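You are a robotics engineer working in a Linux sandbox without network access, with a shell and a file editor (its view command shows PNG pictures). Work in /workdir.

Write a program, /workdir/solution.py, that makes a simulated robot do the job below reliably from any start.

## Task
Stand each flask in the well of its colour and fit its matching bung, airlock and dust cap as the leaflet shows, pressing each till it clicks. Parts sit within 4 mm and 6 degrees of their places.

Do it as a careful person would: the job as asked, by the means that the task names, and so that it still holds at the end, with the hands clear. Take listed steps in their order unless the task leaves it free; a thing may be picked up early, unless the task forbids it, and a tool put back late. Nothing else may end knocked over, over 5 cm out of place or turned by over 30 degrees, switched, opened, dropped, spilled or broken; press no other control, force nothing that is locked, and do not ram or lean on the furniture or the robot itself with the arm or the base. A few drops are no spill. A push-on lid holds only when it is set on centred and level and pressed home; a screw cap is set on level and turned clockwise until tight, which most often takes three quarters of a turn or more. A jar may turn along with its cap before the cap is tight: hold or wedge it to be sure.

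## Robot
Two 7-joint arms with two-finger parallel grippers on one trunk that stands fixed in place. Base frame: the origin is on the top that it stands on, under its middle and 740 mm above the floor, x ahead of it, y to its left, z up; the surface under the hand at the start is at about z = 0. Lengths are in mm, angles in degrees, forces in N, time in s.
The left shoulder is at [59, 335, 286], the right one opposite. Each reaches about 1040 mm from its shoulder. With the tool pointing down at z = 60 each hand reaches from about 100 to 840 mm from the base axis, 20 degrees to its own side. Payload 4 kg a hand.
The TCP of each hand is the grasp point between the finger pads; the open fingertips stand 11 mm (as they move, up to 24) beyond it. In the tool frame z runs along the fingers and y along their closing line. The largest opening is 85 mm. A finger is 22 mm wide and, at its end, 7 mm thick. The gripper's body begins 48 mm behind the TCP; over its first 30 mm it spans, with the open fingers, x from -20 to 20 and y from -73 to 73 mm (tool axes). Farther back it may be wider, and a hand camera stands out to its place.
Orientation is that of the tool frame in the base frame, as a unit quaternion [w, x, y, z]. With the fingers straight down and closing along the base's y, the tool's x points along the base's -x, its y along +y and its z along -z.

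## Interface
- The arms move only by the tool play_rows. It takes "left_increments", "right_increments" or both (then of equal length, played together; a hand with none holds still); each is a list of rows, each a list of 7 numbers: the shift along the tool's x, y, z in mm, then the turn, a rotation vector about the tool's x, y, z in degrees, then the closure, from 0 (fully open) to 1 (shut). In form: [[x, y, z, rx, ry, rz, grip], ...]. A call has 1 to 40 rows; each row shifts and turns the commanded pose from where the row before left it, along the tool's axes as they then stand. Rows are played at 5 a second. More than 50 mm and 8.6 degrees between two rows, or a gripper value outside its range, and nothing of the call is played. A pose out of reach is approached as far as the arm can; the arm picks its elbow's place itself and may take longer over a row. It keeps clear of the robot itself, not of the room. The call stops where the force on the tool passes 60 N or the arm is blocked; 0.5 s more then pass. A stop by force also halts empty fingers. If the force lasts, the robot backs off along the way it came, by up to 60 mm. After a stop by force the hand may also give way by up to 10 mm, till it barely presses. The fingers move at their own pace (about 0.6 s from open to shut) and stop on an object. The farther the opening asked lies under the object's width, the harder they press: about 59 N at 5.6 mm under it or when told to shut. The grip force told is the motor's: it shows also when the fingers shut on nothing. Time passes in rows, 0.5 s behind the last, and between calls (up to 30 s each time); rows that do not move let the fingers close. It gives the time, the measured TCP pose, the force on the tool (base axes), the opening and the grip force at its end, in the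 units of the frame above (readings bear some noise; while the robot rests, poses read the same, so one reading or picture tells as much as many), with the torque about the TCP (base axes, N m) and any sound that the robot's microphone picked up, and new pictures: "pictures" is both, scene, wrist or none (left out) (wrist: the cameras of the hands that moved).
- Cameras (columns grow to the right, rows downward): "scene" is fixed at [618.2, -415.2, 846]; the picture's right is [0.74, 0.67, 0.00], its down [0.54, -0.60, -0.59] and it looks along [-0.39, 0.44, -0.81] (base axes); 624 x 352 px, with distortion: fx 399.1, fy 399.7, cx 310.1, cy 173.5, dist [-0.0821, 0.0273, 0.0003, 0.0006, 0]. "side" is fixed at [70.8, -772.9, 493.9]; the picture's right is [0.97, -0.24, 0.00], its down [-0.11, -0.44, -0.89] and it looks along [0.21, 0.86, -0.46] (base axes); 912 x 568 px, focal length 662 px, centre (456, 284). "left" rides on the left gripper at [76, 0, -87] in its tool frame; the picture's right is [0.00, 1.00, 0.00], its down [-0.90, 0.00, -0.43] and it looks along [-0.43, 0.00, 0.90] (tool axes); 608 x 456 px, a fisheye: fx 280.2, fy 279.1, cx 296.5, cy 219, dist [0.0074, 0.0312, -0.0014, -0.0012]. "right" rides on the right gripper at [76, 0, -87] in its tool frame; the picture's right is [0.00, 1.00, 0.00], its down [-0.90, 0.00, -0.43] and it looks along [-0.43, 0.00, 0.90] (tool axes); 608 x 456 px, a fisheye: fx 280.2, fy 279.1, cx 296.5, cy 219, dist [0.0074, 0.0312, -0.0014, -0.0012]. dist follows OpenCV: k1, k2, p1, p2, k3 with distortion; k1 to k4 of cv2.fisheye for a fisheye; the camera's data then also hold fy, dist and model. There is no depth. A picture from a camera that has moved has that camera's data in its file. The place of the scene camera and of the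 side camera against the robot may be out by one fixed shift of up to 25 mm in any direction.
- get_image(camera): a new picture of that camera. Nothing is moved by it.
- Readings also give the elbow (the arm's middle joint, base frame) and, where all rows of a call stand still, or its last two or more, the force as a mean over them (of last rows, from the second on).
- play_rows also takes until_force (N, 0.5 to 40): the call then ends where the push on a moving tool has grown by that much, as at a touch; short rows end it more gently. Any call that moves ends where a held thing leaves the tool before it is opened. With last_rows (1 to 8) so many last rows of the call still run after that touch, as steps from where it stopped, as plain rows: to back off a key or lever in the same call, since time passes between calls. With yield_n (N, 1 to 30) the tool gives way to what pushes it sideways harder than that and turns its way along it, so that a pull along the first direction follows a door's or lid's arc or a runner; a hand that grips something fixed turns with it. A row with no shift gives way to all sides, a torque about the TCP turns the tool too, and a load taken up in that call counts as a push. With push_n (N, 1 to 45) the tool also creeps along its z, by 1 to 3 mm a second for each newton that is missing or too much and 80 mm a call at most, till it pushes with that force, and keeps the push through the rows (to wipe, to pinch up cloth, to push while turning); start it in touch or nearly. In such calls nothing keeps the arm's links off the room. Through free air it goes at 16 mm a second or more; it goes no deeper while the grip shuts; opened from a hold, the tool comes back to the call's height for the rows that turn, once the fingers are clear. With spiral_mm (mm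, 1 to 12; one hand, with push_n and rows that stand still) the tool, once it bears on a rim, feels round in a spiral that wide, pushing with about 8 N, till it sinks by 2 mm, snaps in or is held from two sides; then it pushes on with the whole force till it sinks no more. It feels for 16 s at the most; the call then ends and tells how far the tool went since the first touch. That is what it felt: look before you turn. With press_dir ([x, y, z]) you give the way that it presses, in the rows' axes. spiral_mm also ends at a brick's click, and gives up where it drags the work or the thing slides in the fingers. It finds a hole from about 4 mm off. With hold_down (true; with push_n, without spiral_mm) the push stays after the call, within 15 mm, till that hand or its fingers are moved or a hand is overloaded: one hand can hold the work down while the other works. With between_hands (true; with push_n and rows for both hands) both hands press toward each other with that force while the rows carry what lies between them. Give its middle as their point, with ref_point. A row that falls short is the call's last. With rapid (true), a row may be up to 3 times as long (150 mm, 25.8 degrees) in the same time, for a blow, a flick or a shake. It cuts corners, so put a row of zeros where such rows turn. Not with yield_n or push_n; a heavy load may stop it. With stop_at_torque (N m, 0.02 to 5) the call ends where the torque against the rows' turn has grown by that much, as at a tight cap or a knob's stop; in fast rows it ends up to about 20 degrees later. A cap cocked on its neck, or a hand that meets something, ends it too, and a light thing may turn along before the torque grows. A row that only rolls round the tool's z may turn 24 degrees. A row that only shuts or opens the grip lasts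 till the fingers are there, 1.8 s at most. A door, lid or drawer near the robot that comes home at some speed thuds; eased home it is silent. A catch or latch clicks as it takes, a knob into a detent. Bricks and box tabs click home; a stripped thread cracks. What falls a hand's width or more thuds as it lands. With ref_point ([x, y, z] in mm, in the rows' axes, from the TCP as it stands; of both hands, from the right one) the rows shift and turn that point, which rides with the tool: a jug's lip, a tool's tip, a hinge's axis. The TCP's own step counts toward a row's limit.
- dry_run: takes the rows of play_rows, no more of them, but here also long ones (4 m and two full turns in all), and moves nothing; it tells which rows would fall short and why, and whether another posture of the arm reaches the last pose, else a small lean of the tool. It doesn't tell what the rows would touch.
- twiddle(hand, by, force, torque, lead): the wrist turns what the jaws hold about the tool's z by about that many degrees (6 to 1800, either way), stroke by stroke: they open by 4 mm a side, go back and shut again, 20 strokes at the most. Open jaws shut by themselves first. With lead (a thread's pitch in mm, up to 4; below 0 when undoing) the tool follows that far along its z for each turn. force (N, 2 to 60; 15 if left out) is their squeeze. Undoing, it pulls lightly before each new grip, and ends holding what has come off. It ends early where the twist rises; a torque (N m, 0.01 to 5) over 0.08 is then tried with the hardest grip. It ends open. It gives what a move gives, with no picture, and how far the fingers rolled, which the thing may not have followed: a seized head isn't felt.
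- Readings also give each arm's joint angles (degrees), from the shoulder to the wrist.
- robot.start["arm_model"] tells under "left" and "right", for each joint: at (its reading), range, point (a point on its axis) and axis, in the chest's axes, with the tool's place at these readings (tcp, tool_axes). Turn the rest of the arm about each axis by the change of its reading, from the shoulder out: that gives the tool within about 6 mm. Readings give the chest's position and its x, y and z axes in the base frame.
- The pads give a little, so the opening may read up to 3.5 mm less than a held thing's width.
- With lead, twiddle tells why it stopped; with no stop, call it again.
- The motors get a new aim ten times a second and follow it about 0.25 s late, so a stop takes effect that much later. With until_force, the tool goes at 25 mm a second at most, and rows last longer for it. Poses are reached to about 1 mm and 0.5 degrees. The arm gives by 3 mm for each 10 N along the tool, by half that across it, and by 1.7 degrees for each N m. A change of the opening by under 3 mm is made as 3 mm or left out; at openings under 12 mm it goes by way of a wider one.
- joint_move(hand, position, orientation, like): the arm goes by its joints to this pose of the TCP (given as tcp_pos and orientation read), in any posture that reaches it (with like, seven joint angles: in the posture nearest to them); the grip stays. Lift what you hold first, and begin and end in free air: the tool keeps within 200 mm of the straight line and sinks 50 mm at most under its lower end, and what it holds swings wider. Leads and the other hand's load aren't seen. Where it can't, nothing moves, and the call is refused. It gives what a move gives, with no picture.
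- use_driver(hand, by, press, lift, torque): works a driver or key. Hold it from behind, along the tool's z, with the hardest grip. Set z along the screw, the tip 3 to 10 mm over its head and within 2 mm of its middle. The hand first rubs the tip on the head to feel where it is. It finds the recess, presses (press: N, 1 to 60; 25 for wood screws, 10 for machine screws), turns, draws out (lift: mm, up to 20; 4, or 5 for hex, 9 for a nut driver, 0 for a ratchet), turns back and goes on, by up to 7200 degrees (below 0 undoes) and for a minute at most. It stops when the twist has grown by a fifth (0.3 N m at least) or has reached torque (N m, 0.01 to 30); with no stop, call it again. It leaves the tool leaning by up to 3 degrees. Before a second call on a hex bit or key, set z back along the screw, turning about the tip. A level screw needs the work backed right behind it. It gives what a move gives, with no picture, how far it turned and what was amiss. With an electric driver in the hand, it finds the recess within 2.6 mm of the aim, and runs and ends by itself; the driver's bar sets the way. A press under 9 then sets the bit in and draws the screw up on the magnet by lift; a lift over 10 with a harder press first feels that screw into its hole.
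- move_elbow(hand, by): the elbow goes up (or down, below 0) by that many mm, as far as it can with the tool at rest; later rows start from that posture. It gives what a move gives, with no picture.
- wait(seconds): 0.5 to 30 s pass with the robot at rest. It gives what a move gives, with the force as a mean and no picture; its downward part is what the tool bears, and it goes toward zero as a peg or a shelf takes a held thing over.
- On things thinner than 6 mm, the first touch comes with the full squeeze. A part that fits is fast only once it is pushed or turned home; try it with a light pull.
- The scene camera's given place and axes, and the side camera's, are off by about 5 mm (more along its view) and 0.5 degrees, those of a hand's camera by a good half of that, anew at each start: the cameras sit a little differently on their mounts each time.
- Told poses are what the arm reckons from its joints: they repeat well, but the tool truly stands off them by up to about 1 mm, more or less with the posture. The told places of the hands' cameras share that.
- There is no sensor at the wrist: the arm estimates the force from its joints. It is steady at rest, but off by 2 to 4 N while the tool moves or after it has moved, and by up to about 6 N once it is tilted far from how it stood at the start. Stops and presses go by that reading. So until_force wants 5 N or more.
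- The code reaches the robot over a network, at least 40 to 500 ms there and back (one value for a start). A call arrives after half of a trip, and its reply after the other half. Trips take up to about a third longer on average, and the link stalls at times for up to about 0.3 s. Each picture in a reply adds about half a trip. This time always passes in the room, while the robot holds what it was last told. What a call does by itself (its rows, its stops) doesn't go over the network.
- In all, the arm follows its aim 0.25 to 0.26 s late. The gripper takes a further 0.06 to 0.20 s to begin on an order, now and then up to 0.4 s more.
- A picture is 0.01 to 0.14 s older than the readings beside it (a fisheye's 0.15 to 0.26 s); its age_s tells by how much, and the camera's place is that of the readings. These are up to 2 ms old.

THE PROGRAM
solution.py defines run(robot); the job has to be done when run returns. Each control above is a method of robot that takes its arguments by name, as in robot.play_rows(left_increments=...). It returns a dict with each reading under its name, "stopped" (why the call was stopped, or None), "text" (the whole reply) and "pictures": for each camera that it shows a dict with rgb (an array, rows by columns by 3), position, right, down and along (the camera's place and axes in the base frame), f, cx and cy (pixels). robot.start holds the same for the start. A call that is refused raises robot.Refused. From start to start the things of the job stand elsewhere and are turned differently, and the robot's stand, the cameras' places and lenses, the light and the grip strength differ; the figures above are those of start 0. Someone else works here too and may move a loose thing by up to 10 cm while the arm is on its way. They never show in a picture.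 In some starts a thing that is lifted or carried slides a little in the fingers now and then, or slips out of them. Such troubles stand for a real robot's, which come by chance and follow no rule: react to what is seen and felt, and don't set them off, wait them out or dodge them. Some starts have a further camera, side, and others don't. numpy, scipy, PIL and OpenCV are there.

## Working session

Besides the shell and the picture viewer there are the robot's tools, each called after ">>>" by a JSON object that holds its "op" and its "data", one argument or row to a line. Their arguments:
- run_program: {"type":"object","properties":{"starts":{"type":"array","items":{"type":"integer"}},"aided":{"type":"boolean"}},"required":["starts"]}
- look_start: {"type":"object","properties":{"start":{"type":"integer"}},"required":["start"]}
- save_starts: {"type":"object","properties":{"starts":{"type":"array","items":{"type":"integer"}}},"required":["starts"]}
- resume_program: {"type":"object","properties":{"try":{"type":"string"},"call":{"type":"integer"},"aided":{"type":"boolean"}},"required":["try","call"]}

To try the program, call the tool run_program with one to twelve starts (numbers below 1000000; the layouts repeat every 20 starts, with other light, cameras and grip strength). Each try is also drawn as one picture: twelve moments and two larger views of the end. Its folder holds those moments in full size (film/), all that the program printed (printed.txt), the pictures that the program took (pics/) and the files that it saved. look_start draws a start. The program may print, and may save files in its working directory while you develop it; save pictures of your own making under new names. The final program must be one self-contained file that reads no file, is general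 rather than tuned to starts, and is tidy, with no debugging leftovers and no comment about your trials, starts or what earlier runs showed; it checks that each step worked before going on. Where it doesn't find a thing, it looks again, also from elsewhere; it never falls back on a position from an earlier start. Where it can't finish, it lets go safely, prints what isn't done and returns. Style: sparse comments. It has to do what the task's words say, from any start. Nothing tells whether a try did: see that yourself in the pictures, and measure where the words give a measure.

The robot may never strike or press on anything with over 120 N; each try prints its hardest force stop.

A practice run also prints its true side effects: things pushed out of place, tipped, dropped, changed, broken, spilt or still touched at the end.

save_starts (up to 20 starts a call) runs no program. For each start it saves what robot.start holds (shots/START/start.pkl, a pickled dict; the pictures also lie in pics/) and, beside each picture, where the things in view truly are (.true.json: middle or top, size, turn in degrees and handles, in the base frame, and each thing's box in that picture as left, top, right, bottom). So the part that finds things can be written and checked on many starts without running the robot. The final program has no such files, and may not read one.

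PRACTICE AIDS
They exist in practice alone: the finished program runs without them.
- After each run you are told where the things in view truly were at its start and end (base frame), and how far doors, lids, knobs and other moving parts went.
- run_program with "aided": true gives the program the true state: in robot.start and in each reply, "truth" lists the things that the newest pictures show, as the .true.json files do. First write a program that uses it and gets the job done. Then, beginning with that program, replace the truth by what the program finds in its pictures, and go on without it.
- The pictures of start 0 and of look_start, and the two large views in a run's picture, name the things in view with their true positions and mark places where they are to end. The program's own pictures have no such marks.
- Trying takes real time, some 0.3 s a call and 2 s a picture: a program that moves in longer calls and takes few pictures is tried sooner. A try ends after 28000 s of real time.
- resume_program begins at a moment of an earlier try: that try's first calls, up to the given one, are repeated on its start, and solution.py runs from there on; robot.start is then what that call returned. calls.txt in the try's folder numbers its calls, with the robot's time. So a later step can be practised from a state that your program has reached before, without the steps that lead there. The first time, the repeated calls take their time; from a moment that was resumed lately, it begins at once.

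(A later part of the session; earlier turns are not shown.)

```bash
cd /workdir && cat src/10_geometry.py src/20_robot_model.py
```

```text
"""Stands three flasks in their wells and fits each with its bung, airlock and dust cap.

Lengths are in mm, forces in N; angles are in degrees unless a name says otherwise.
"""
import itertools
from dataclasses import dataclass, field, replace

import cv2
import numpy as np
from scipy import ndimage, optimize
from scipy.spatial.transform import Rotation

UP = np.array([0.0, 0.0, 1.0])


# ---------------------------------------------------------------- geometry

def norm(v):
    return np.sqrt(np.einsum("...i,...i", v, v))


def unit(v):
    v = np.asarray(v, float)
    return v / np.maximum(norm(v), 1e-12)[..., None]


def turn(axis, degrees):
    """Rotation matrices about the x (0), y (1) or z (2) axis."""
    a = np.radians(np.asarray(degrees, float))
    i, j = (axis + 1) % 3, (axis + 2) % 3
    m = np.zeros(a.shape + (3, 3))
    m[..., axis, axis] = 1
    m[..., i, i] = m[..., j, j] = np.cos(a)
    m[..., j, i] = np.sin(a)
    m[..., i, j] = -np.sin(a)
    return m


def rotvec(radians):
    return Rotation.from_rotvec(radians).as_matrix()


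def apply(rot, v):
    return np.einsum("...ij,...j->...i", rot, v)


def transposed(rot):
    return np.swapaxes(rot, -1, -2)


def heading(yaw, tilt=90.0):
    return (turn(2, yaw) @ turn(1, tilt))[..., 2]


def angle_between(a, b):
    return np.degrees(np.arccos(np.clip(np.einsum("...i,...i", unit(a), unit(b)), -1, 1)))


def frame_along(axis):
    """The least turn that takes z to the axis."""
    side = np.cross(UP, axis)
    side = unit(side) if norm(side) > 1e-6 else np.array([1.0, 0, 0])
    return rotvec(side * np.radians(angle_between(UP, axis)))


def tool_down(yaw=0.0, lean=0.0):
    """Fingers down; at yaw 0 the camera is on the robot's side, and a lean points the fingers away from it."""
    return turn(2, yaw) @ turn(1, 180.0 - np.asarray(lean, float))


def grid(*ranges):
    return np.stack(np.meshgrid(*ranges, indexing="ij"), -1).reshape(-1, len(ranges)).astype(float)


def box_distance(excess):
    return norm(np.maximum(excess, 0)) + np.minimum(excess.max(-1), 0)


class Box:
    def __init__(self, centre, half, rot=np.eye(3)):
        self.centre, self.half, self.rot = np.array(centre, float), np.array(half, float), rot
        self.reach = norm(self.half)

    def distance(self, points):
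        return box_distance(np.abs((points - self.centre) @ self.rot) - self.half)


class Wedge(Box):
    """A box less what lies above its diagonal, which rises along its own y."""

    def distance(self, points):
        local = (points - self.centre) @ self.rot
        above = local @ unit([0, -self.half[2], self.half[1]])
        return np.maximum(box_distance(np.abs(local) - self.half), above)


class Cylinder:
    def __init__(self, start, end, radius):
        start, end = np.array(start, float), np.array(end, float)
        self.centre, self.axis = (start + end) / 2, unit(end - start)
        self.half, self.radius = norm(end - start) / 2, radius
        self.reach = np.hypot(self.half, radius)

    def distance(self, points):
        offset = points - self.centre
        along = offset @ self.axis
        across = np.sqrt(np.maximum(np.einsum("...i,...i", offset, offset) - along ** 2, 0)) - self.radius
        along = np.abs(along) - self.half
        return np.hypot(np.maximum(along, 0), np.maximum(across, 0)) + np.minimum(np.maximum(along, across), 0)


class Balls:
    def __init__(self, centres, radii):
        self.centres, self.radii = centres, radii
        self.centre = centres.mean(0)
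        self.reach = (norm(centres - self.centre) + radii).max()

    def distance(self, points):
        square = (points ** 2).sum(-1)[..., None] - 2 * points @ self.centres.T + (self.centres ** 2).sum(-1)
        return (np.sqrt(np.maximum(square, 0)) - self.radii).min(-1)


class Voxels:
    def __init__(self, points, step):
        self.step, self.corner = step, points.min(0) - 15 * step
        cells = np.round((points - self.corner) / step).astype(int)
        empty = np.ones(cells.max(0) + 16, bool)
        empty[tuple(cells.T)] = False
        self.field = step * (ndimage.distance_transform_edt(empty) - ndimage.distance_transform_edt(~empty))
        self.centre = points.mean(0)
        self.reach = norm(points - self.centre).max()

    def distance(self, points):
        return ndimage.map_coordinates(self.field, np.moveaxis((points - self.corner) / self.step, -1, 0), order=1, mode="nearest")


def clearance(solids, centres, radii, most=40.0):
    """Least gap of each set of balls (..., n, 3) to the solids and the table, capped at most."""
    gaps = np.minimum(centres[..., 2] - radii, most).reshape(-1)
    points = centres.reshape(-1, 3)
    radii = np.broadcast_to(radii, centres.shape[:-1]).reshape(-1)
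    square = np.einsum("ij,ij->i", points, points)
    for solid in solids:
        away = square - 2 * points @ solid.centre + solid.centre @ solid.centre
        near = np.flatnonzero(away < (solid.reach + radii + most) ** 2)
        gaps[near] = np.minimum(gaps[near], solid.distance(points[near]) - radii[near])
    return gaps.reshape(centres.shape[:-1]).min(-1)


# ---------------------------------------------------------------- the robot's body

PAD_LENGTH, PAD_HALF_WIDTH, FULL_OPENING = 37.5, 11.0, 85.0
CAMERA_IN_TOOL = np.array([76.0, 0.0, -87.0])
MAST = [
    Cylinder([0, 0, 0], [0, 0, 46], 47),
    Box([0, 0, 62], [42, 32, 18]),
    Box([-5, 0, 93], [80, 25, 13]),
    Cylinder([-5, 0, 90], [-260, 0, 900], 27),
]


def fingertip_reach(opening):
    """How far the fingertips stand beyond the TCP."""
    return np.sqrt(57.5 ** 2 - (np.asarray(opening) / 2 - 5.7) ** 2) - 33.0


def finger_balls(opening):
    """Both fingers with their links, as balls (x, y, z, radius) in the tool frame."""
    face, tip = opening / 2, fingertip_reach(opening)
    balls = []
    for x in (-10, -3.5, 3.5, 10):
        balls += [(x, face + 1, tip - z, 1) for z in (1, 7, 14, 21, 28, 36)] + [(x, face + 6, tip - z, 1) for z in (1, 7)]
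    balls += [(x, face + 10.5, tip - z, 3) for x in (-5, 0, 5) for z in (9, 15, 21, 27, 34)]
    knuckle, root = np.array([face + 26, tip - 51]), np.array([55 + 7 * min(1, opening / 60), -63.5 - 0.28 * opening])
    for x in (-6.5, 6.5):
        balls += [(x, face + 9, tip - 42, 7), (x, face + 17, tip - 48, 7)]
        balls += [(x, *(knuckle + share * (root - knuckle)), 7.5) for share in (0, 0.25, 0.5, 0.75, 1)]
    for x, share in itertools.product((-12, 12), (0.0, 0.3, 0.6)):
        balls.append((x, face + 7 + share * (6 - face), tip - 45 - share * (tip + 32), 7.5))
    balls = np.array(balls, float)
    return np.vstack([balls, balls * [1, -1, 1, 1]])


BODY_BALLS = np.array(
    [(0, y, -64, 18) for y in (-20, 0, 20)] + [(0, y, -84, 21) for y in (-24, 0, 24)]
    + [(20 * np.cos(a), 20 * np.sin(a), -111, 19) for a in np.arange(8) * np.pi / 4]
    + [(0, 0, z, 41) for z in (-135, -165, -195, -225)] + [(0, 0, -265, 52), (0, 0, -310, 60)]
    + [(-44, y, z, 15) for y in (-7, 7) for z in (-89, -109)]
    + [(82, 0, -97, 21), (54, 0, -113, 12)] + [(x, y, -151, 20) for x, y in ((66, -30), (66, 0), (66, 30), (44, -22), (44, 22))],
    float)


def tool_balls(opening):
    return np.vstack([finger_balls(opening), BODY_BALLS])


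def rough_tool_balls(opening):
    tip = fingertip_reach(opening)
    finger = [(opening / 2 + 5, tip - 9, 15), (opening / 2 + 6, tip - 28, 15), (opening / 2 + 17, tip - 50, 22), (50, -72, 27)]
    return np.vstack([BODY_BALLS, [(0, side * y, z, radius) for side in (-1, 1) for y, z, radius in finger]])


def placed(balls, position, rot):
    """Centres of balls that ride with poses (...,), as (..., n, 3)."""
    return position[..., None, :] + balls[:, :3] @ transposed(rot)


class Arm:
    """Kinematics of one arm. A posture is seven joint angles; the third one picks the elbow's place."""

    LINK_RADII = np.array([56, 54, 54, 58, 68, 52, 48, 48], float)

    def __init__(self, model, chest):
        points = np.vstack([model["point"], model["tcp"]]) + chest
        axes = unit(model["axis"])
        for i, angle in enumerate(model["at"]):
            back = rotvec(-np.radians(angle) * axes[i])
            points[i + 1:] = points[i] + (points[i + 1:] - points[i]) @ back.T
            axes[i + 1:] = axes[i + 1:] @ back.T
        self.sign = np.sign(axes[:, 1] + axes[:, 2])
        self.low, self.high = np.array(model["range"]).T
        self.shoulder = np.array([*points[0, :2], points[1, 2]])
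        self.upper = np.array([0, points[2, 1] - points[0, 1], points[3, 2] - points[1, 2]])
        self.fore = np.array([0, points[4, 1] - points[2, 1], points[5, 2] - points[3, 2]])
        self.hand = points[7, 2] - points[5, 2]
        self.side = np.sign(self.shoulder[1])
        foot = self.shoulder * [1, 1, 0]
        self.column = [Cylinder(foot, foot + 240 * UP, 47.5), Balls(self.shoulder[None], np.array([70.0]))]

    def forward(self, posture):
        """TCP, tool axes, elbow and wrist."""
        q = np.moveaxis(np.asarray(posture) * self.sign, -1, 0)
        rot = turn(2, q[0]) @ turn(1, q[1])
        elbow = self.shoulder + apply(rot, self.upper)
        rot = rot @ turn(2, q[2]) @ turn(1, q[3])
        wrist = elbow + apply(rot, self.fore)
        rot = rot @ turn(2, q[4]) @ turn(1, q[5]) @ turn(2, q[6] + 180)
        return wrist + self.hand * rot[..., 2], rot, elbow, wrist

    def inverse(self, position, rot, swivel, flip):
        """Postures with the elbow up; flip (+1 or -1) is the side to which the wrist bends. NaN out of reach."""
        goal = position - self.hand * rot[..., 2] - self.shoulder
        q3 = np.radians(swivel * self.sign[2])
        (_, o1, l1), (_, o2, l2) = self.upper, self.fore
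        a, b = 2 * l1 * l2, 2 * o1 * l2 * np.sin(q3)
        c = norm(goal) ** 2 - o1 ** 2 - o2 ** 2 - l1 ** 2 - l2 ** 2 - 2 * o1 * o2 * np.cos(q3)
        with np.errstate(invalid="ignore"):
            q3, q4 = np.broadcast_arrays(np.degrees(q3), np.degrees(np.arctan2(b, a) + np.arccos(c / np.hypot(a, b))))
            bend = turn(2, q3) @ turn(1, q4)
            v = self.upper + apply(bend, self.fore)
            ahead = np.sqrt(goal[..., 0] ** 2 + goal[..., 1] ** 2 - v[..., 1] ** 2)
        q1 = np.degrees(np.arctan2(goal[..., 1], goal[..., 0]) - np.arctan2(v[..., 1], ahead))
        q2 = np.degrees(np.arctan2(ahead, goal[..., 2]) - np.arctan2(v[..., 0], v[..., 2]))
        w = transposed(turn(2, q1) @ turn(1, q2) @ bend) @ rot
        q5 = np.degrees(np.arctan2(flip * w[..., 1, 2], flip * w[..., 0, 2]))
        q6 = flip * np.degrees(np.arccos(np.clip(w[..., 2, 2], -1, 1)))
        q7 = np.degrees(np.arctan2(flip * w[..., 2, 1], -flip * w[..., 2, 0])) - 180
        posture = np.stack(np.broadcast_arrays(q1, q2, q3, q4, q5, q6, q7), -1) * self.sign
        return (posture + 180) % 360 - 180

    def slack(self, posture):
        """How far a posture is from the nearest joint's end."""
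        return np.nan_to_num(np.minimum(posture - self.low, self.high - posture).min(-1), nan=-999)

    def link_centres(self, elbow, wrist):
        upper = [self.shoulder + s * (elbow - self.shoulder) for s in (0.25, 0.45, 0.65, 0.83, 1.0)]
        return np.stack(upper + [elbow + s * (wrist - elbow) for s in (0.28, 0.52, 0.76)], -2)

    def solids(self, posture, opening):
        position, rot, elbow, wrist = self.forward(posture)
        balls = rough_tool_balls(opening)
        return [Balls(self.link_centres(elbow, wrist), self.LINK_RADII), Balls(placed(balls, position, rot), balls[:, 3])]

    def gap(self, posture, solids, balls):
        """Least gap of the arm, and of the balls that ride with its tool, to the solids and to the arm itself."""
        position, rot, elbow, wrist = self.forward(posture)
        tool, links = placed(balls, position, rot), self.link_centres(elbow, wrist)
        to_upper_arm = norm(tool[..., None, :] - links[..., None, :4, :]) - self.LINK_RADII[:4] - balls[:, 3:]
        return np.min([clearance(solids + self.column, tool, balls[:, 3]),
                       clearance(solids, links, self.LINK_RADII) - 10,
                       to_upper_arm.min((-1, -2))], axis=0)

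    def postures(self, position, rot):
        """All tried ways to reach poses (...,), as (..., ways, 7)."""
        swivel, flip = grid(np.arange(-75, 76, 15), (1, -1)).T
        return self.inverse(position[..., None, :], rot[..., None, :, :], swivel, flip)

    def strain(self, posture):
        """A cost for awkward postures: near a joint's end, with a straight wrist or with the elbow far out."""
        slack = self.slack(posture)
        cost = np.maximum(25 - slack, 0) * 3 + np.maximum(25 - np.abs(posture[..., 5]), 0) * 2 + np.abs(posture[..., 2]) * 0.3
        return np.where(slack > 5, cost, np.inf)

    def raised(self, posture, height):
        position, rot = self.forward(posture)[:2]
        return self.inverse(position + np.multiply.outer(height, UP), rot, posture[2], np.sign(posture[5]))

    def route(self, start, goal, solids, balls, margin=14.0):
        """Postures to pass on a clear way from start to goal, or None."""
        ends = self.gap(np.array([start, goal]), solids, balls)

        def clear(a, b):
            steps = np.linspace(a, b, int(np.abs(b - a).max() / 2) + 2)
            near_ends = [gap - 1 + 0.5 * np.abs(steps - end).max(-1) for gap, end in zip(ends, (start, goal))]
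            needed = np.minimum(np.minimum(*near_ends), margin)
            return all((self.gap(steps[part], solids, balls) >= needed[part]).all()
                       for part in (slice(2, None, 5), slice(None)) if len(steps[part]))

        def exits(end):
            return [end] + [q for q in self.raised(end, np.array([60.0, 130, 220])) if self.slack(q) > 3
                            and np.abs(q - end).max() < 70 and clear(end, q)]

        def duration(path):
            return sum(np.abs(b - a).max() + 15 for a, b in zip(path, path[1:]))

        if clear(start, goal):
            return [goal]
        pairs = sorted(itertools.product(exits(start), exits(goal)), key=lambda pair: duration([start, *pair, goal]))
        paths = [[a, b] for a, b in pairs]
        random = np.random.default_rng(0)
        for spread in np.linspace(10, 50, 240):
            a, b = pairs[random.integers(len(pairs))]
            via = a + (b - a) * random.uniform(0, 1, 7) + random.normal(0, spread, 7) * [1, 0.6, 0.6, 0.6, 1, 1, 0.5]
            if self.slack(via) > 8 and via[1] < 70:
                paths.append([a, via, b])
        for path in paths:
            if self.gap(np.array(path[1:-1] or [goal]), solids, balls)[0] >= (margin if len(path) > 2 else -np.inf) \
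                    and all(clear(a, b) for a, b in zip(path, path[1:])):
                return [q for q in path if q is not start and q is not goal] + [goal]
        return None
```

```bash
cd /workdir && cat src/25_things.py src/30_vision.py src/35_fitting.py
```

```text
# ---------------------------------------------------------------- the things of the job

COLOURS = ("yellow", "green", "red")
BOARD_TOP, RACK_TOP, STAND_TOP = 9.0, 26.0, 45.0
WELL_PITCH, WELL_RADIUS, MARK_OFFSET, MARK_HALF = 88.0, 29.6, -38.0, np.array([31.0, 5.0])
BOARD_HALF, STAND_HALF = np.array([310.0, 130.0]), np.array([135.0, 45.0])
LEAFLET_HALF_WIDTH, LEAFLET_RUN, LEAFLET_HEIGHT = 210.0, 140.0, 265.0


@dataclass(frozen=True, eq=False)
class Kind:
    """A round part. Heights run along its axis from the end that goes in; discs are (radius, from, to)."""
    name: str
    length: float
    middle: float
    body: tuple      # discs that bound it
    painted: tuple   # discs that show its colour
    grips: tuple     # discs that the fingers may take
    rims: tuple      # circles (radius, height) that show as edges
    flanks: tuple    # pairs of circles between which its side shows as an edge
    rests: tuple     # tilts at which it lies still
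    seat: float      # z of its lower end when fitted
    entry: float     # how deep it goes in

    @property
    def extent(self):
        return max(np.hypot(radius, end - self.middle) for radius, *ends in self.painted for end in ends)

    def hang(self, rise):
        """How far its lowest point lies under its middle when the axis has this z."""
        return np.max([radius * np.sqrt(np.maximum(1 - rise ** 2, 0)) + (self.middle - end) * rise
                       for radius, *ends in self.body for end in ends], axis=0)


FLASK = Kind(
    "flask", length=122, middle=43.5, seat=27, entry=18, rests=(0, 90),
    body=((29.2, 0, 78), (26, 78, 91), (21, 91, 103), (15.5, 103, 122)),
    painted=((26, 3, 84), (29.3, 25, 66)), grips=((15.5, 103, 122), (29, 24, 72)),
    rims=((26, 84), (29.3, 66), (29.3, 25), (26, 3), (29, 0), (15.5, 122), (11, 122)),
    flanks=(((29, 0), (29, 25)), ((29.3, 25), (29.3, 66)), ((26, 66), (26, 84)), ((26, 3), (26, 25)),
            ((25, 86), (15.5, 103)), ((15.5, 103), (15.5, 122))))
BUNG = Kind(
    "bung", length=27, middle=15, seat=137, entry=12, rests=(0, 63, 90, 180),
    body=((9.5, 0, 3), (11, 3, 12), (15.5, 12, 27)), painted=((10.5, 0, 12), (15.5, 12, 27)), grips=((15.5, 12, 27),),
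    rims=((15.5, 27), (5, 27), (15.5, 12), (9.5, 0), (5, 0)), flanks=(((15.5, 12), (15.5, 27)), ((11, 3), (11, 12))))
AIRLOCK = Kind(
    "airlock", length=60, middle=37, seat=148, entry=16, rests=(0, 90, 180),
    body=((4.5, 0, 16), (15, 18, 60)), painted=((4.5, 0, 16), (10.5, 16, 21), (13, 18.5, 21), (15, 21, 60)),
    grips=((15, 21, 60),), rims=((15, 60), (15, 21), (10, 16), (3.5, 0)), flanks=(((15, 21), (15, 60)), ((4.5, 2), (4.5, 16))))
CAP = Kind(
    "dust cap", length=14, middle=7, seat=199, entry=9, rests=(0, 90, 180),
    body=((18.5, 0, 14),), painted=((18.5, 0, 14),), grips=((18.5, 0, 14),),
    rims=((18.5, 14), (18.5, 0), (15.5, 0)), flanks=(((18.5, 0), (18.5, 14)),))
KINDS = (FLASK, BUNG, AIRLOCK, CAP)


@dataclass(frozen=True, eq=False)
class Part:
    kind: Kind
    colour: str
    centre: np.ndarray
    axis: np.ndarray

    def __str__(self):
        return f"{self.colour} {self.kind.name}"

    def at(self, height):
        """The point of its axis at this height over its lower end."""
        return self.centre + np.multiply.outer(np.asarray(height) - self.kind.middle, self.axis)

    def moved(self, position, rot):
        return replace(self, centre=position + rot @ self.centre, axis=rot @ self.axis)

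    def seen_from(self, position, rot):
        return self.moved(-position @ rot, rot.T)

    def reversed(self):
        return replace(self, axis=-self.axis)

    def solids(self, shrink=0.0):
        return [Cylinder(self.at(low), self.at(high), radius - shrink) for radius, low, high in self.kind.body]

    def balls(self):
        """Balls that cover it."""
        return np.array([(*self.at(height), 1.15 * radius) for radius, low, high in self.kind.body
                         for height in np.linspace(low, high, int((high - low) / radius) + 2)])

    def skin(self):
        """Points all over its surface."""
        ring = heading(np.arange(0, 360, 22.5)) @ frame_along(self.axis).T
        return np.vstack([self.at(height) + radius * ring for radius, low, high in self.kind.body
                          for height in np.linspace(low, high, int((high - low) / 12) + 2)])


@dataclass(frozen=True)
class Spot:
    """Where something lies on the table."""
    x: float
    y: float
    yaw: float

    rot = property(lambda self: turn(2, self.yaw))

    def point(self, local):
        return np.asarray(local, float) @ self.rot.T + [self.x, self.y, 0]

    def local(self, points):
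        return (points - [self.x, self.y, 0]) @ self.rot

    def box(self, centre, half):
        return Box(self.point(centre), half, self.rot)


# ---------------------------------------------------------------- pictures

BOARD_COLOUR = np.array([0.80, 0.70, 0.555])


def ramp(value, zero, one):
    return np.clip((value - zero) / (one - zero), 0, 1)


class Camera:
    """What is learnt of a hand's camera: its colour balance and how it sits on its mount."""

    def __init__(self):
        self.gain = np.array([1.05, 1.04, 1.03]) / 255
        self.mount = np.zeros(6)
        self.doubt = np.repeat([3.0, 0.35], 3)


class View:
    def __init__(self, camera, picture, robot=()):
        self.camera, self.picture, self.robot = camera, picture, list(robot)
        self.told = np.array(picture["position"], float)
        self.told_axes = Rotation.from_matrix(np.column_stack([picture[k] for k in ("right", "down", "along")])).as_matrix()
        self.layers = {}

    origin = property(lambda self: self.told + self.told_axes @ self.camera.mount[:3])
    axes = property(lambda self: self.told_axes @ rotvec(np.radians(self.camera.mount[3:])))

    def project(self, points):
        lens = self.picture
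        local = ((points - self.origin) @ self.axes).astype(np.float32)
        across = np.maximum(np.hypot(local[..., 0], local[..., 1]), 1e-6)
        angle = np.arctan2(across, local[..., 2])
        scale = angle * np.polyval(np.float32([*lens["dist"][3::-1], 1]), np.minimum(angle, 1.3) ** 2) / across
        return local[..., 0] * scale * lens["f"] + lens["cx"], local[..., 1] * scale * lens["fy"] + lens["cy"]

    def sharpness(self, point):
        """From 0 to 1, how much this view can tell about a place."""
        offset = point - self.origin
        return ramp(unit(offset) @ self.told_axes[:, 2], 0.4, 0.6) * np.minimum(1, 340 / norm(offset)) ** 3

    def sample(self, points, *names):
        """The layers' values where the points show; zero outside the picture."""
        count = points[..., 0].size
        maps = [np.resize(m, (count // 512 + 1, 512)) for m in self.project(points.reshape(-1, 3))]
        layers = [self.layer(name) for name in names]
        return [cv2.remap(layer, *maps, cv2.INTER_LINEAR).reshape(maps[0].size, -1)[:count].reshape(points.shape[:-1] + layer.shape[2:])
                for layer in layers]

    def layer(self, name):
        if not self.layers:
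            self.layers = self.classify()
        return self.layers[name]

    def classify(self):
        sharp = (self.picture["rgb"] * self.camera.gain).astype(np.float32)
        soft = cv2.GaussianBlur(sharp, (0, 0), 0.7)
        hue, saturation, value = cv2.split(cv2.cvtColor(soft, cv2.COLOR_RGB2HSV))
        red, green, blue = cv2.split(soft)
        hue = (hue + 60) % 360 - 60
        vivid = ramp(saturation * value, 0.035, 0.07)
        lit = ramp(value, 0.12, 0.2)

        def hues(low, high, edge):
            return ramp(hue, low - edge, low + edge) * ramp(hue, high + edge, high - edge)

        layers = {
            "red": hues(-30, 17, 4) * ramp(saturation, 0.22, 0.36) * ramp(red - green, 0.06, 0.11),
            "green": hues(58, 158, 6) * ramp(saturation, 0.12, 0.2) * vivid * ramp(green - red, 0.0, 0.025),
            "yellow": hues(28, 56, 4) * ramp((2 * green - red - blue) / (green + 0.25), 0.11, 0.19) * ramp(saturation, 0.35, 0.5),
            "cloth": hues(162, 197, 5) * ramp(saturation, 0.25, 0.4) * ramp(green - red, 0.02, 0.05),
            "paper": ramp(saturation, 0.22, 0.15) * ramp(value, 0.3, 0.45) * ramp(red - blue, -0.03, 0.0),
            "pale": ramp(saturation, 0.55, 0.2) * lit,
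        }
        layers["paint"] = np.minimum(sum(layers[name] for name in COLOURS), 1)
        coloured = np.maximum(layers["paint"], layers["cloth"])
        layers["slate"] = ramp(blue - red, -0.02, 0.01) * ramp(value, 0.05, 0.12) * (1 - coloured)
        layers["wood"] = hues(21, 50, 4) * ramp(saturation, 0.18, 0.26) * lit * (1 - coloured)
        layers["seen"] = np.maximum(lit, coloured)
        layers["rgb"] = sharp
        return layers


# ---------------------------------------------------------------- fitting parts to pictures

def miss(kind, centre, axis, points, directions):
    """How far rays pass outside the coloured outline of parts (..., 3), as (..., rays); negative inside."""
    middle = points.mean(0)
    points, directions, centre, axis = (np.float32(v) for v in (points - middle, directions, centre - middle, axis))
    cos = axis @ directions.T
    sin = np.sqrt(np.maximum(1 - cos ** 2, 1e-5))
    up = axis @ points.T - (axis * centre).sum(-1)[..., None]
    ahead = (points * directions).sum(-1) - centre @ directions.T
    along = (up - cos * ahead) / sin
    across = ((axis @ np.cross(points, directions).T - np.cross(axis, centre) @ directions.T) / sin) ** 2
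    cos = np.maximum(np.abs(cos), 0.02)
    gap = np.float32(np.inf)
    for radius, low, high in kind.painted:
        beyond = np.abs(along - ((low + high) / 2 - kind.middle) * sin) - (high - low) / 2 * sin
        stretched = (np.maximum(beyond, 0) / cos) ** 2
        size = np.sqrt(across + stretched)
        rim = (size - radius) * (size + 1e-3) / (np.sqrt(across + stretched / cos ** 2) + 1e-3)
        gap = np.minimum(gap, np.maximum(rim, beyond - radius * cos))
    return gap


def screen(view, centre, radius, step):
    """A square of points through the centre that faces the camera, and its two axes."""
    axes = frame_along(centre - view.origin)[:, :2].T
    ticks = np.arange(-radius, radius + step / 2, step)
    return (centre + grid(ticks, ticks) @ axes).reshape(len(ticks), len(ticks), 3), axes


def unhidden(view, points, solids):
    back = view.origin - points
    way = points[..., None, :] + unit(back)[..., None, :] * np.arange(20, norm(back).max() - 30, 12.0)[:, None]
    return clearance(list(solids) + view.robot, way, 0.0, most=0.0) > -1 if way.size else np.ones(len(points), bool)


class Rays:
    """Rays past a place, each with its vote for or against a part of a colour."""

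    def __init__(self, views, colour, centre, radius, step, solids=(), known=(), labelled=False):
        rays = [np.zeros((0, 9))]
        for view in views:
            if view.sharpness(centre) < 0.1:
                continue
            points = screen(view, centre, radius, step)[0].reshape(-1, 3)
            points = points[norm(points - centre) < radius]
            directions = unit(points - view.origin)
            own, wood, paper, seen = view.sample(points, colour, "wood", "paper", "seen")
            against = wood + 0.5 * np.maximum(seen - own - wood - paper, 0) + paper * (0.1 if labelled else 0.5)
            weight = view.sharpness(centre) * step ** 2 * unhidden(view, points, solids)
            for other in known:
                weight = weight * (miss(other.kind, other.centre, other.axis, points, directions) > 1.5)
            rays.append(np.column_stack([points, directions, own * weight, against * weight, seen * weight])[seen * weight > 0])
        rays = np.vstack(rays)
        self.points, self.directions, (self.own, self.against, self.seen) = rays[:, :3], rays[:, 3:6], np.float32(rays[:, 6:].T)
        self.step = step

    def gain(self, kind, centres, axes):
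        inside = np.clip(0.5 - miss(kind, centres, axes, self.points, self.directions) / self.step, 0, 1)
        return inside @ (self.own - self.against)

    def match(self, part):
        """From 0 to 1, how well the part's outline and the patch of its colour agree; and the area in sight."""
        if len(self.points) == 0:
            return 0.0, 0.0
        gap = miss(part.kind, part.centre, part.axis, self.points, self.directions)
        inside = np.clip(0.5 - gap / self.step, 0, 1)
        spill = ((1 - inside) * (gap < 9)) @ self.own
        return float(inside @ self.own / (inside @ (self.own + self.against) + spill + 20)), float(inside @ self.seen)


def rough_fit(rays, part, spread, swing, frame=np.eye(3), count=400):
    """Random search round a guess; spread (mm) and swing (degrees) are given along the frame's axes."""
    random = np.random.default_rng(0)
    centres, axes = part.centre[None], part.axis[None]
    for shrink in (1, 0.45, 0.25, 0.12, 0.06):
        parents = random.integers(len(centres), size=count)
        turns = random.normal(size=(count, 3)) * np.radians(swing) * shrink ** 1.4
        shifts = random.normal(size=(count, 3)) * spread * shrink ** 0.7
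        centres = np.vstack([centres, centres[parents] + shifts @ frame.T])
        axes = np.vstack([axes, apply(rotvec(turns @ frame.T), axes[parents])])
        centres[:, 2] = np.maximum(centres[:, 2], part.kind.hang(axes[:, 2]))
        best = np.argsort(-rays.gain(part.kind, centres, axes))[:max(3, int(30 * shrink))]
        centres, axes, count = centres[best], axes[best], max(count * 2 // 3, 120)
    return replace(part, centre=centres[0], axis=axes[0])


def wires(view, part, solids):
    """Points of the part's rims and flanks that the view has in sight, their outward normals and their weights."""
    kind = part.kind
    ring = heading(np.arange(0, 360, 7.5)) @ frame_along(part.axis).T
    points, tangents, outward = [], [], []
    for radius, height in kind.rims:
        radial = ring[::1 if radius > 12 else 2]
        points.append(part.at(height) + radius * radial)
        tangents.append(np.cross(part.axis, radial) * radius * 2 * np.pi / len(radial))
        outward.append(radial)
    for ((r0, h0), (r1, h1)), sign in itertools.product(kind.flanks, (-1, 1)):
        count = int((h1 - h0) / 2.5) + 1
        shares = (np.arange(count) + 0.5) / count
        to_camera = view.origin - part.at(h0)
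        to_camera -= to_camera @ part.axis * part.axis
        lean = min(r0 / max(norm(to_camera), 1e-6), 1)
        radial = lean * unit(to_camera) + sign * np.sqrt(1 - lean ** 2) * np.cross(part.axis, unit(to_camera))
        points.append(part.at(h0 + shares * (h1 - h0)) + np.outer(r0 + shares * (r1 - r0), radial))
        tangents.append(np.tile(((h1 - h0) * part.axis + (r1 - r0) * radial) / count * (lean < 1), (count, 1)))
        outward.append(np.tile(radial, (count, 1)))
    points, tangents, outward = np.vstack(points), np.vstack(tangents), np.vstack(outward)
    back = unit(view.origin - points)
    normals = np.cross(tangents, back)
    normals *= np.sign((normals * outward).sum(-1))[:, None]
    itself = [Cylinder(part.at(low), part.at(high), radius) for radius, low, high in kind.painted]
    way = points[:, None] + back[:, None] * np.array([1.5, 3, 5, 8, 12, 17, 23, 30, 40, 50, 65, 80])[:, None]
    sight = (np.min([solid.distance(way) for solid in itself], (0, 2)) > -0.3) & unhidden(view, points, solids)
    weights = norm(normals) * sight * view.sharpness(part.centre)
    return points[weights > 0.02], unit(normals[weights > 0.02]), weights[weights > 0.02]


G0, BASE, FBASE, POW = 0.06, 0.25, 0.5, 2


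class Edges:
    """For each wire point, how much the pictures look like an edge at offsets (mm) along its normal."""

    def __init__(self, views, part, reach, solids):
        self.step = 0.3 if reach < 4 else 0.5
        self.offsets = np.arange(-reach - 4, reach + 4, self.step)
        rows = [np.zeros((0, 8 + len(self.offsets)))]
        for view in views:
            points, normals, weights = wires(view, part, solids) if view.sharpness(part.centre) > 0.1 else ([], [], [])
            if len(points) == 0:
                continue
            pixel = max(norm(part.centre - view.origin) / view.picture["f"], 0.15 * reach)
            own, rgb, seen = view.sample(points[:, None] + normals[:, None] * self.offsets[:, None], part.colour, "rgb", "seen")
            slope = ndimage.gaussian_filter1d(rgb, 0.6 * pixel / self.step, axis=1, order=1, mode="nearest") * pixel / self.step
            slope = norm(slope) / (norm(rgb) + 0.25)
            half = max(int(2.5 * pixel / self.step), 1)
            inner, outer = (ndimage.correlate1d(own, np.repeat(side, [half, 1, half]) / half, mode="nearest")
                            for side in ([1, 0, 0], [0, 0, 1]))
            gap = miss(part.kind, part.centre, part.axis, points, unit(points - view.origin))[:, None]
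            suits = np.where(gap > 1, 0.5, np.where(gap > -1, np.maximum(inner - outer, 0), np.maximum(inner, outer)))
            floor = FBASE if part.kind is FLASK else BASE
            response = slope / (slope + G0) * (floor + (1 - floor) * suits)
            weights = weights * (seen[:, len(self.offsets) // 2 - half] > 0.3)
            levers = np.radians(np.cross(points - part.centre, normals))
            rows.append(np.column_stack([normals, levers, weights, np.full(len(points), pixel), response]))
        rows = np.vstack(rows)
        self.slopes, self.weights, self.pixels, self.response = rows[:, :6], rows[:, 6], rows[:, 7], rows[:, 8:]

    def score(self, changes):
        """Summed response after small changes (..., shift and turn) of the pose."""
        cells = np.clip(np.rint((changes @ self.slopes.T - self.offsets[0]) / self.step), 0, len(self.offsets) - 1).astype(int)
        return self.response[np.arange(len(self.weights)), cells] @ self.weights

    def nearest(self, change):
        """How far the nearest edge lies from each point after a change, and how far to trust that."""
        now = found = self.slopes @ change
        for _ in range(2):
            window = np.exp(-0.5 * ((self.offsets - found[:, None]) / (1.3 * self.pixels[:, None])) ** 2)
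            share = self.response ** (2 * POW) * window + 1e-12
            found = share @ self.offsets / share.sum(1)
        strength = (self.response * share).sum(1) / share.sum(1)
        return found - now, self.weights * strength ** 2 / (1 + ((found - now) / self.pixels) ** 2) / (self.pixels ** 2 + 0.3)


def fine_fit(part, views, spread, swing, frame=np.eye(3), solids=(), reaches=(5, 2.5)):
    """Moves a part onto the edges in the views, and tells how clear those are.

    The guess holds to within spread (mm) and swing (degrees) along the frame's axes.
    """
    doubt = np.concatenate([np.broadcast_to(spread, 3), np.broadcast_to(swing, 3)]) + 1e-3
    both = np.kron(np.eye(2), frame)
    random, total, fit, clarity = np.random.default_rng(0), np.zeros(6), part, 0.0
    for reach in reaches:
        edges = Edges(views, fit, reach, solids)
        if edges.weights.sum() < 15:
            return part, 0.0
        edges.slopes = edges.slopes @ both
        scale = np.minimum(doubt, np.repeat([reach / 2, np.degrees(reach / part.kind.extent) / 1.5], 3))
        best = np.zeros((1, 6))
        for shrink in (1, 0.6, 0.35, 0.2):
            tries = np.vstack([best, best[random.integers(len(best), size=300)] + random.normal(size=(300, 6)) * scale * shrink])
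            best = tries[np.argsort(0.5 * (((total + tries) / doubt) ** 2).sum(-1) - edges.score(tries))[:10]]
        change = best[0]
        for _ in range(4):
            errors, weights = edges.nearest(change)
            change = change + np.linalg.solve(edges.slopes.T * weights @ edges.slopes + np.diag(doubt ** -2.0),
                                              edges.slopes.T @ (weights * errors) - (total + change) / doubt ** 2)
        total, clarity = total + change, edges.score(change) / edges.weights.sum()
        shift, twist = (both @ change).reshape(2, 3)
        fit = replace(fit, centre=fit.centre + shift, axis=rotvec(np.radians(twist)) @ fit.axis)
    return fit, float(clarity)
```

```bash
cd /workdir && cat src/40_scene.py src/50_hand.py
```

```text
# ---------------------------------------------------------------- what is where

TABLE_X, TABLE_Y = np.arange(-120, 800, 3.0), np.arange(-780, 740, 3.0)


def agreement(views, points, *names):
    """For each layer, the share of the views that show it at the points."""
    sums = np.zeros((len(names) + 1, len(points)), np.float32)
    for view in views:
        weight = view.sharpness(points)
        near = np.flatnonzero(weight > 0.05)
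        if len(near):
            sums[:, near] += np.array(view.sample(points[near], *names, "seen")) * weight[near]
    return sums[:-1] / (sums[-1] + 0.1)


def border(half, inset, count=60):
    x, y = half - inset
    corners = np.array([(x, y), (-x, y), (-x, -y), (x, -y), (x, y)])
    lengths = np.cumsum([0, x, y, x, y])
    return np.column_stack([np.interp(np.linspace(0, lengths[-1], count, endpoint=False), lengths, c) for c in corners.T])


def find_spot(views, pattern, xs, ys, yaws):
    """Best place and score of a pattern: (layer, height, points that should show it, points that should not)."""
    maps = [agreement(views, grid(TABLE_X, TABLE_Y, [z]), name).reshape(len(TABLE_X), -1) for name, z, _, _ in pattern]

    def lookup(image, spots, points):
        x, y = np.moveaxis(spots[:, None, :2] + points @ transposed(turn(2, spots[:, 2])[:, :2, :2]), -1, 0)
        return cv2.remap(image, np.float32(y - TABLE_Y[0]) / 3, np.float32(x - TABLE_X[0]) / 3, cv2.INTER_LINEAR).mean(1)

    spots, step = grid(xs, ys, yaws), np.array([v[1] - v[0] for v in (xs, ys, yaws)], float)
    for _ in range(6):
        scores = np.concatenate([np.mean([lookup(image, chunk, yes) - lookup(image, chunk, no)
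                                          for image, (_, _, yes, no) in zip(maps, pattern)], 0)
                                 for chunk in np.array_split(spots, len(spots) // 10000 + 1)])
        best, step = spots[np.argsort(-scores)[:8]], step / 2
        spots = np.unique((best[:, None] + grid(*[(-1, 0, 1)] * 3) * step).reshape(-1, 3), axis=0)
    return Spot(*best[0]), scores.max()


def mark_centre(view, stand, along, colour):
    """Where a view shows the middle of a well's mark, in the camera's axes; None unless all of it shows."""
    us, vs = np.arange(-44, 44.1, 0.5), np.arange(-16, 16.1, 0.5)
    points = stand.point(grid(us + along, vs + MARK_OFFSET, [STAND_TOP])).reshape(len(us), len(vs), 3)
    shown = view.sample(points, colour)[0]
    blobs, count = ndimage.label(shown > 0.3)
    if count == 0 or view.sharpness(points.mean((0, 1))) < 0.5:
        return None
    blob = blobs == 1 + np.bincount(blobs.ravel())[1:].argmax()
    length, width = np.sqrt(12 * stand.local(points[blob])[:, :2].var(0))
    if not (60.5 < length < 66.5 and 8.5 < width < 14.5):
        return None
    return (np.average(points[blob], 0, shown[blob]) - view.origin) @ view.axes


def neck_evidence(views, flask, solids):
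    """How clearly the edges of the glass neck show where this pose has them."""
    heights = np.arange(88, 122, 2.0)
    radii = np.interp(heights, (72, 88, 103), (29, 24, 15.5))
    total = 0.0
    for view in views:
        side = np.cross(flask.axis, unit(flask.at(105) - view.origin))
        for sign in (-1, 1):
            edge = flask.at(heights) + sign * radii[:, None] * unit(side)
            clear = miss(FLASK, flask.centre, flask.axis, edge, unit(edge - view.origin)) > 2
            strip = edge[:, None] + sign * np.arange(-7, 7.1, 1.0)[:, None] * unit(side)
            rgb, seen = view.sample(strip, "rgb", "seen")
            weight = clear * (seen.min(1) > 0.5) * unhidden(view, edge, solids) * view.sharpness(flask.at(105)) * norm(side)
            hue = rgb @ [-1, 2, -1] / (rgb.mean(-1) + 0.05)
            total += weight @ np.clip(hue[:, 2:7].mean(1) - hue[:, 9:].mean(1), -0.06, 0.06)
    return total


class Scene:
    def __init__(self):
        self.board = self.stand = self.leaflet = None
        self.wells = {}
        self.cloth = []
        self.parts = {}
        self.fitted = set()

    def walls(self):
        x, y = (self.board.x + 440, self.board.y + 585) if self.board else (700, 555)
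        return [Box([x + 500, 0, 500], [500, 3000, 1500]), Box([0, y + 500, 500], [3000, 500, 1500]),
                Box([400, y - 1750, 0], [600, 500, 200])]

    def leaflet_solids(self):
        half = np.array([LEAFLET_HALF_WIDTH, LEAFLET_RUN / 2, LEAFLET_HEIGHT / 2])
        return [Wedge(self.leaflet.point([0, half[1], half[2]]), half, self.leaflet.rot),
                self.leaflet.box([0, LEAFLET_RUN + 25, 60], [LEAFLET_HALF_WIDTH, 30, 60])]

    def supports(self):
        return [self.board.box([0, 0, 0], [*BOARD_HALF, BOARD_TOP]), self.board.box([232.5, 25, 0], [57.5, 60, RACK_TOP]),
                self.stand.box([0, 0, 0], [*STAND_HALF, STAND_TOP])]

    def solids(self, without=()):
        """All that is in the way, less the parts with these keys."""
        if self.stand is None:
            return MAST + self.walls() + [Wedge([500, 0, 135], [450, 75, 140], turn(2, -90)), Box([650, 0, 0], [75, 450, 275]),
                                          Box([300, 0, 0], [300, 700, 140])]
        loose = [solid for key, part in self.parts.items() if key not in without for solid in part.solids()]
        return MAST + self.walls() + self.leaflet_solids() + self.supports() + self.cloth + loose

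    def well(self, colour):
        return self.stand.point([self.wells[colour], 0, 0])

    def find_fixtures(self, views):
        """Finds board, stand, leaflet and cloth; tells whether they all showed."""
        board, board_score = find_spot(
            views, [("pale", BOARD_TOP, np.vstack([border(BOARD_HALF, i) for i in (3, 9)]),
                     np.vstack([border(BOARD_HALF, -i) for i in (3, 9)]))],
            np.arange(150, 470, 8), np.arange(-200, 280, 8), np.arange(-114, -65, 3))
        self.balance(views, board)
        marks = grid(np.add.outer(np.array([-1, 0, 1]) * WELL_PITCH, (-22, 0, 22)).ravel(), [MARK_OFFSET])
        stand, stand_score = find_spot(
            views, [("slate", STAND_TOP, border(STAND_HALF, 14, 24), border(STAND_HALF, -10, 24)),
                    ("paint", STAND_TOP, marks, marks * [1, -1])],
            np.arange(120, 600, 9), np.arange(-380, 450, 9), np.arange(0, 360, 5))
        foot, ends = np.linspace(-200, 200, 30), np.array([-1, 1]) * LEAFLET_HALF_WIDTH
        sides = [("paper", z, grid(np.outer(ends, (0.96, 0.98)).ravel(), [z * LEAFLET_RUN / LEAFLET_HEIGHT]),
                  grid(np.outer(ends, (1.02, 1.04)).ravel(), [z * LEAFLET_RUN / LEAFLET_HEIGHT])) for z in (20, 50, 90)]
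        leaflet, leaflet_score = find_spot(
            views, [("paper", 3, grid(foot, (3, 8)), grid(foot, (-3, -8)))] * 3 + sides,
            np.arange(330, 660, 6), np.arange(-280, 300, 9), np.arange(-120, -59, 2))
        self.scores = board_score, stand_score, leaflet_score
        if board_score < 0.08 or stand_score < 0.35 or leaflet_score < 0.2:
            return False
        shown = agreement(views, stand.point(np.column_stack([marks, np.full(9, STAND_TOP)])), *COLOURS).reshape(3, 3, 3).mean(-1)
        self.wells = {COLOURS[c]: (place - 1) * WELL_PITCH for c, place in zip(*optimize.linear_sum_assignment(-shown))}
        self.board, self.leaflet, self.stand = board, leaflet, self.calibrate(views, stand)
        self.find_cloth(views)
        return True

    @staticmethod
    def balance(views, board):
        points = board.point(grid(np.arange(-300, 301, 15), np.arange(-120, 121, 15), [BOARD_TOP]))
        for camera in {view.camera for view in views}:
            own = [view for view in views if view.camera is camera]
            shown = np.vstack([rgb[wood > 0.5] for rgb, wood in (view.sample(points, "rgb", "wood") for view in own)])
            if len(shown) > 300:
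                camera.gain = camera.gain * BOARD_COLOUR / np.median(shown, 0)
                for view in own:
                    view.layers = {}

    def calibrate(self, views, stand):
        """Adjusts the stand's place and the cameras' mounts till all views agree on the marks."""
        cameras = list({view.camera: 0 for view in views})
        sights = [(view, along, mark_centre(view, stand, along, colour)) for view in views for colour, along in self.wells.items()]
        sights = [sight for sight in sights if sight[2] is not None]
        start = np.concatenate([[stand.x, stand.y, stand.yaw]] + [camera.mount for camera in cameras])
        doubt = np.concatenate([[5, 5, 3]] + [camera.doubt for camera in cameras])

        def errors(values):
            for camera, mount in zip(cameras, values[3:].reshape(-1, 6)):
                camera.mount = mount
            misses = []
            for view, along, sight in sights:
                ray = view.axes @ sight
                hit = view.origin + ray * (STAND_TOP - view.origin[2]) / ray[2]
                misses += list((Spot(*values[:3]).local(hit)[:2] - [along, MARK_OFFSET]) / 0.4)
            return np.concatenate([np.arcsinh(misses), (values - start) / doubt])

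        best = optimize.least_squares(errors, start, diff_step=None, x_scale=doubt).x
        self.errors = errors(best)[:2 * len(sights)]
        for camera in cameras:
            if sum(sight[0].camera is camera for sight in sights) > 6:
                camera.doubt = np.repeat([0.2, 0.03], 3)
        return Spot(*best[:3])

    def find_cloth(self, views):
        floor = grid(TABLE_X, TABLE_Y, [3])
        floor = floor[(agreement(views, floor, "cloth")[0] > 0.5) & (floor[:, 0] > self.board.x - 400)]
        points = (floor[:, None] + np.multiply.outer(np.arange(0, 120, 3), UP)).reshape(-1, 3)
        points = points[agreement(views, points, "cloth")[0] > 0.7] if len(floor) > 100 else []
        self.cloth = [Voxels(points, 3.0)] if len(points) > 100 else []

    def screens(self, part):
        """What may hide a part from a camera."""
        others = [other for key, other in self.parts.items() if key != (part.kind, part.colour) and other.kind is FLASK]
        return MAST + self.supports() + self.leaflet_solids() + [
            Cylinder(other.at(3), other.at(84), 27) for other in others]

    def rays(self, views, part, margin, step=None):
        known = [other for (kind, colour), other in self.parts.items() if colour == part.colour and kind is not part.kind]
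        return Rays(views, part.colour, part.centre, part.kind.extent + margin, step or part.kind.extent / 11,
                    self.screens(part), known, part.kind is FLASK)

    def floor(self, point):
        """The height of the surface under a point."""
        if min(norm((point - self.well(colour))[:2]) for colour in COLOURS) < 8:
            return FLASK.seat
        return max([0.0] + [box.half[2] for box in self.supports() if box.distance(point * [1, 1, 0]) < 0])

    def settled(self, part):
        """The pose in which a part would rest on the surface under it, if it is near one."""
        tilt = min(part.kind.rests, key=lambda rest: abs(rest - angle_between(part.axis, UP)))
        axis = heading(np.degrees(np.arctan2(part.axis[1], part.axis[0])), tilt)
        floor = self.floor(part.centre)
        racked = part.kind is AIRLOCK and tilt == 0 and floor == RACK_TOP
        rest = replace(part, axis=axis, centre=np.array([*part.centre[:2], floor + part.kind.hang(axis[2]) - racked * AIRLOCK.entry]))
        free = racked or floor == FLASK.seat or clearance(self.supports(), rest.skin() + UP, 0.0) > -2.5
        return rest if free and angle_between(axis, part.axis) < 12 and abs(rest.centre[2] - part.centre[2]) < 4.5 else None

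    def polish(self, views, part):
        rest = self.settled(part)
        if rest is None:
            return part
        return fine_fit(rest, views, (10, 10, 0.01), (0.01, 0.01, 10), solids=self.screens(part), reaches=(2, 1.5))

    def fit(self, views, guess):
        """The pose near a guessed place that suits the views best, and how well it does."""
        rays, screens = self.rays(views, guess, 14), self.screens(guess)
        if len(rays.points) < 50:
            return guess, 0.0
        part = rough_fit(rays, guess, guess.kind.extent / 7, 120)
        if rays.match(part)[0] < 0.45:
            return part, 0.0
        ways = [part] if part.kind in (FLASK, CAP) else [rough_fit(rays, way, 2, 12, count=150) for way in (part, part.reversed())]
        ways = [fine_fit(way, views, 20, 30, solids=screens, reaches=(4, 2)) for way in ways]
        rays = self.rays(views, ways[0], 14, part.kind.extent / 20)

        def quality(way):
            return rays.match(way)[0] * np.sqrt(snugness(way, views, screens))

        part = max(ways, key=quality) if len(ways) > 1 else ways[0]
        if part.kind is CAP or part.kind is FLASK and abs(part.axis[2]) > 0.5:
            part = part if part.axis[2] > 0 else part.reversed()
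        elif part.kind is FLASK:
            if DEBUG: print('   neck', [round(neck_evidence(views, way, screens),2) for way in (part, part.reversed())])
            part = max((part, part.reversed()), key=lambda way: neck_evidence(views, way, screens))
        part = self.polish(views, fine_fit(part, views, 20, 30, solids=screens, reaches=(2, 1.5)))
        return part, quality(part)

    def find_parts(self, views):
        """Looks for all parts whose place is not known."""
        xs, ys = np.arange(-390, 440, 6) + self.board.x, np.arange(-700, 600, 6) + self.board.y
        zs = (7, 15, 23, 31, 40, 50, 60, 70)
        points = grid(xs, ys, zs)
        free = (clearance(self.supports() + MAST, points[:, None], 0.0) > 3) & (
            clearance(self.leaflet_solids(), points[:, None] + UP * 5, 0.0) > 10)
        for colour, shown in zip(COLOURS, agreement(views, points, *COLOURS) * free):
            for kinds, blur in (([FLASK], (7, 7, 3)), ([BUNG, AIRLOCK, CAP], (3, 3, 1))):
                kinds = [kind for kind in kinds if (kind, colour) not in self.parts]
                known = [solid for part in self.parts.values() for solid in part.solids()]
                heat = shown ** 2 * (clearance(known, points[:, None] + UP * 0.1, 0.0) > 5)
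                heat = ndimage.uniform_filter(heat.reshape(len(xs), len(ys), -1), blur).ravel()
                self.pick_out(views, colour, kinds, points, heat)

    def pick_out(self, views, colour, kinds, points, heat):
        """Fits each kind at the hottest places and keeps the fits that match best."""
        fits, sure = [], set()
        for _ in range(len(kinds) + 3):
            seed = points[heat.argmax()]
            if heat.max() < 0.12 or len(sure) == len(kinds):
                break
            tried = [self.fit(views, Part(kind, colour, seed, UP)) for kind in kinds]
            part, score = max(tried, key=lambda fit: fit[1])
            if DEBUG: print("   seed", colour, seed.round(), round(float(heat.max()), 2), [(p.kind.name, round(float(s), 2)) for p, s in tried])
            heat[norm(points - seed) < 20] = 0
            if score > 0.42:
                heat[np.min([solid.distance(points) for solid in part.solids()], 0) < 14] = 0
                fits += [fit for fit in tried if fit[1] > max(0.42, score - 0.1)]
                sure |= {part.kind} if score > 0.55 else set()
        for part, score in sorted(fits, key=lambda fit: -fit[1]):
            taken = [solid for other in self.parts.values() for solid in other.solids()]
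            if (part.kind, colour) not in self.parts and clearance(taken, part.centre[None], 0.0) > 3:
                self.parts[part.kind, colour] = part


# ---------------------------------------------------------------- moving a hand

class Setback(Exception):
    """A step did not work out; the job goes on from a fresh look."""


class Hand:
    def __init__(self, link, name):
        self.link, self.name = link, name
        self.arm = Arm(link.start["arm_model"][name], np.array(link.start["chest position"]))
        self.closure = 0.0
        self.held = None
        self.mount = np.zeros(6)

    def reading(self, key):
        return np.array(self.link.reply[f"{self.name}_{key}"], float)

    position = property(lambda self: self.reading("tcp_pos"))
    posture = property(lambda self: self.reading("joint angles"))
    force = property(lambda self: self.reading("force"))
    opening = property(lambda self: float(self.reading("opening")))
    rot = property(lambda self: Rotation.from_quat(np.roll(self.reading("orientation"), -1)).as_matrix())

    def balls(self):
        balls = rough_tool_balls(self.opening)
        return balls if self.held is None else np.vstack([balls, self.held.balls()])

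    def play(self, rows, **options):
        rows = [[float(v) for v in (*row, self.closure)] for row in rows]
        return self.link.call("play_rows", **{f"{self.name}_increments": rows}, **options)

    def rows(self, shift, rot=None, step=25.0):
        """Rows for a straight shift (base axes) during which the tool turns to rot."""
        now = self.rot
        twist = np.zeros(3) if rot is None else Rotation.from_matrix(now.T @ rot).as_rotvec()
        count = int(np.clip(np.ceil(max(norm(shift) / step, np.degrees(norm(twist)) / 5)), 1, 38))
        return [[*(shift @ now @ rotvec(twist * i / count) / count), *np.degrees(twist / count)] for i in range(count)]

    def shift(self, shift, rot=None, step=25.0, **options):
        return self.play(self.rows(np.asarray(shift, float), rot, step) + [np.zeros(6)], **options)

    def grip(self, opening):
        self.closure = float(np.clip(1 - opening / FULL_OPENING, 0, 1))
        return self.play(np.zeros((2, 6)))

    def hop(self, posture):
        """A joint move, split up where the tool would leave the straight line or the robot declines it."""
        start = self.posture
        track, rots = self.arm.forward(np.linspace(start, posture, 11))[:2]
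        if norm(track - np.linspace(track[0], track[-1], 11)).max() < 110 and track[:, 2].min() > min(track[[0, -1], 2]) - 30:
            try:
                self.link.call("joint_move", hand=self.name, position=track[-1].tolist(), like=posture.tolist(),
                               orientation=np.roll(Rotation.from_matrix(rots[-1]).as_quat(), 1).tolist())
            except Setback:
                if np.abs(posture - start).max() < 12:
                    self.shift(track[-1] - self.position, rots[-1])
            if self.link.reply["stopped"] or norm(self.position - track[-1]) > 8 and np.abs(self.posture - start).max() > 1:
                raise Setback(f"the {self.name} arm was held up")
            if norm(self.position - track[-1]) <= 8 and np.abs(self.posture - posture).max() < 15:
                return
        if np.abs(posture - start).max() < 12:
            raise Setback(f"the {self.name} arm did not get there")
        self.hop((start + posture) / 2)
        self.hop(posture)

    def travel(self, posture, solids):
        path = self.arm.route(self.posture, posture, solids, self.balls())
        if path is None:
            raise Setback(f"no clear way for the {self.name} arm")
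        for via in path:
            self.hop(via)

    def best_posture(self, position, rot, solids):
        ways = self.arm.postures(np.asarray(position, float), rot)
        cost = self.arm.strain(ways) + np.abs(ways - self.posture).max(-1) * 0.5
        for i in np.argsort(cost)[:np.isfinite(cost).sum()]:
            if self.arm.gap(ways[i], solids, self.balls()) > 15:
                return ways[i]
        return None

    def parked(self):
        return np.array([20.0 * self.arm.side * self.arm.sign[0], -25, 0, 70, 0, 100, np.clip(self.posture[6], -100, 100)])


class Link:
    """The robot with its newest readings."""

    def __init__(self, robot):
        self.robot, self.start, self.reply = robot, robot.start, robot.start

    def call(self, control, **arguments):
        try:
            self.reply = getattr(self.robot, control)(**arguments)
        except self.robot.Refused as refusal:
            raise Setback(f"{control} was refused: {refusal}") from refusal
        return self.reply
```

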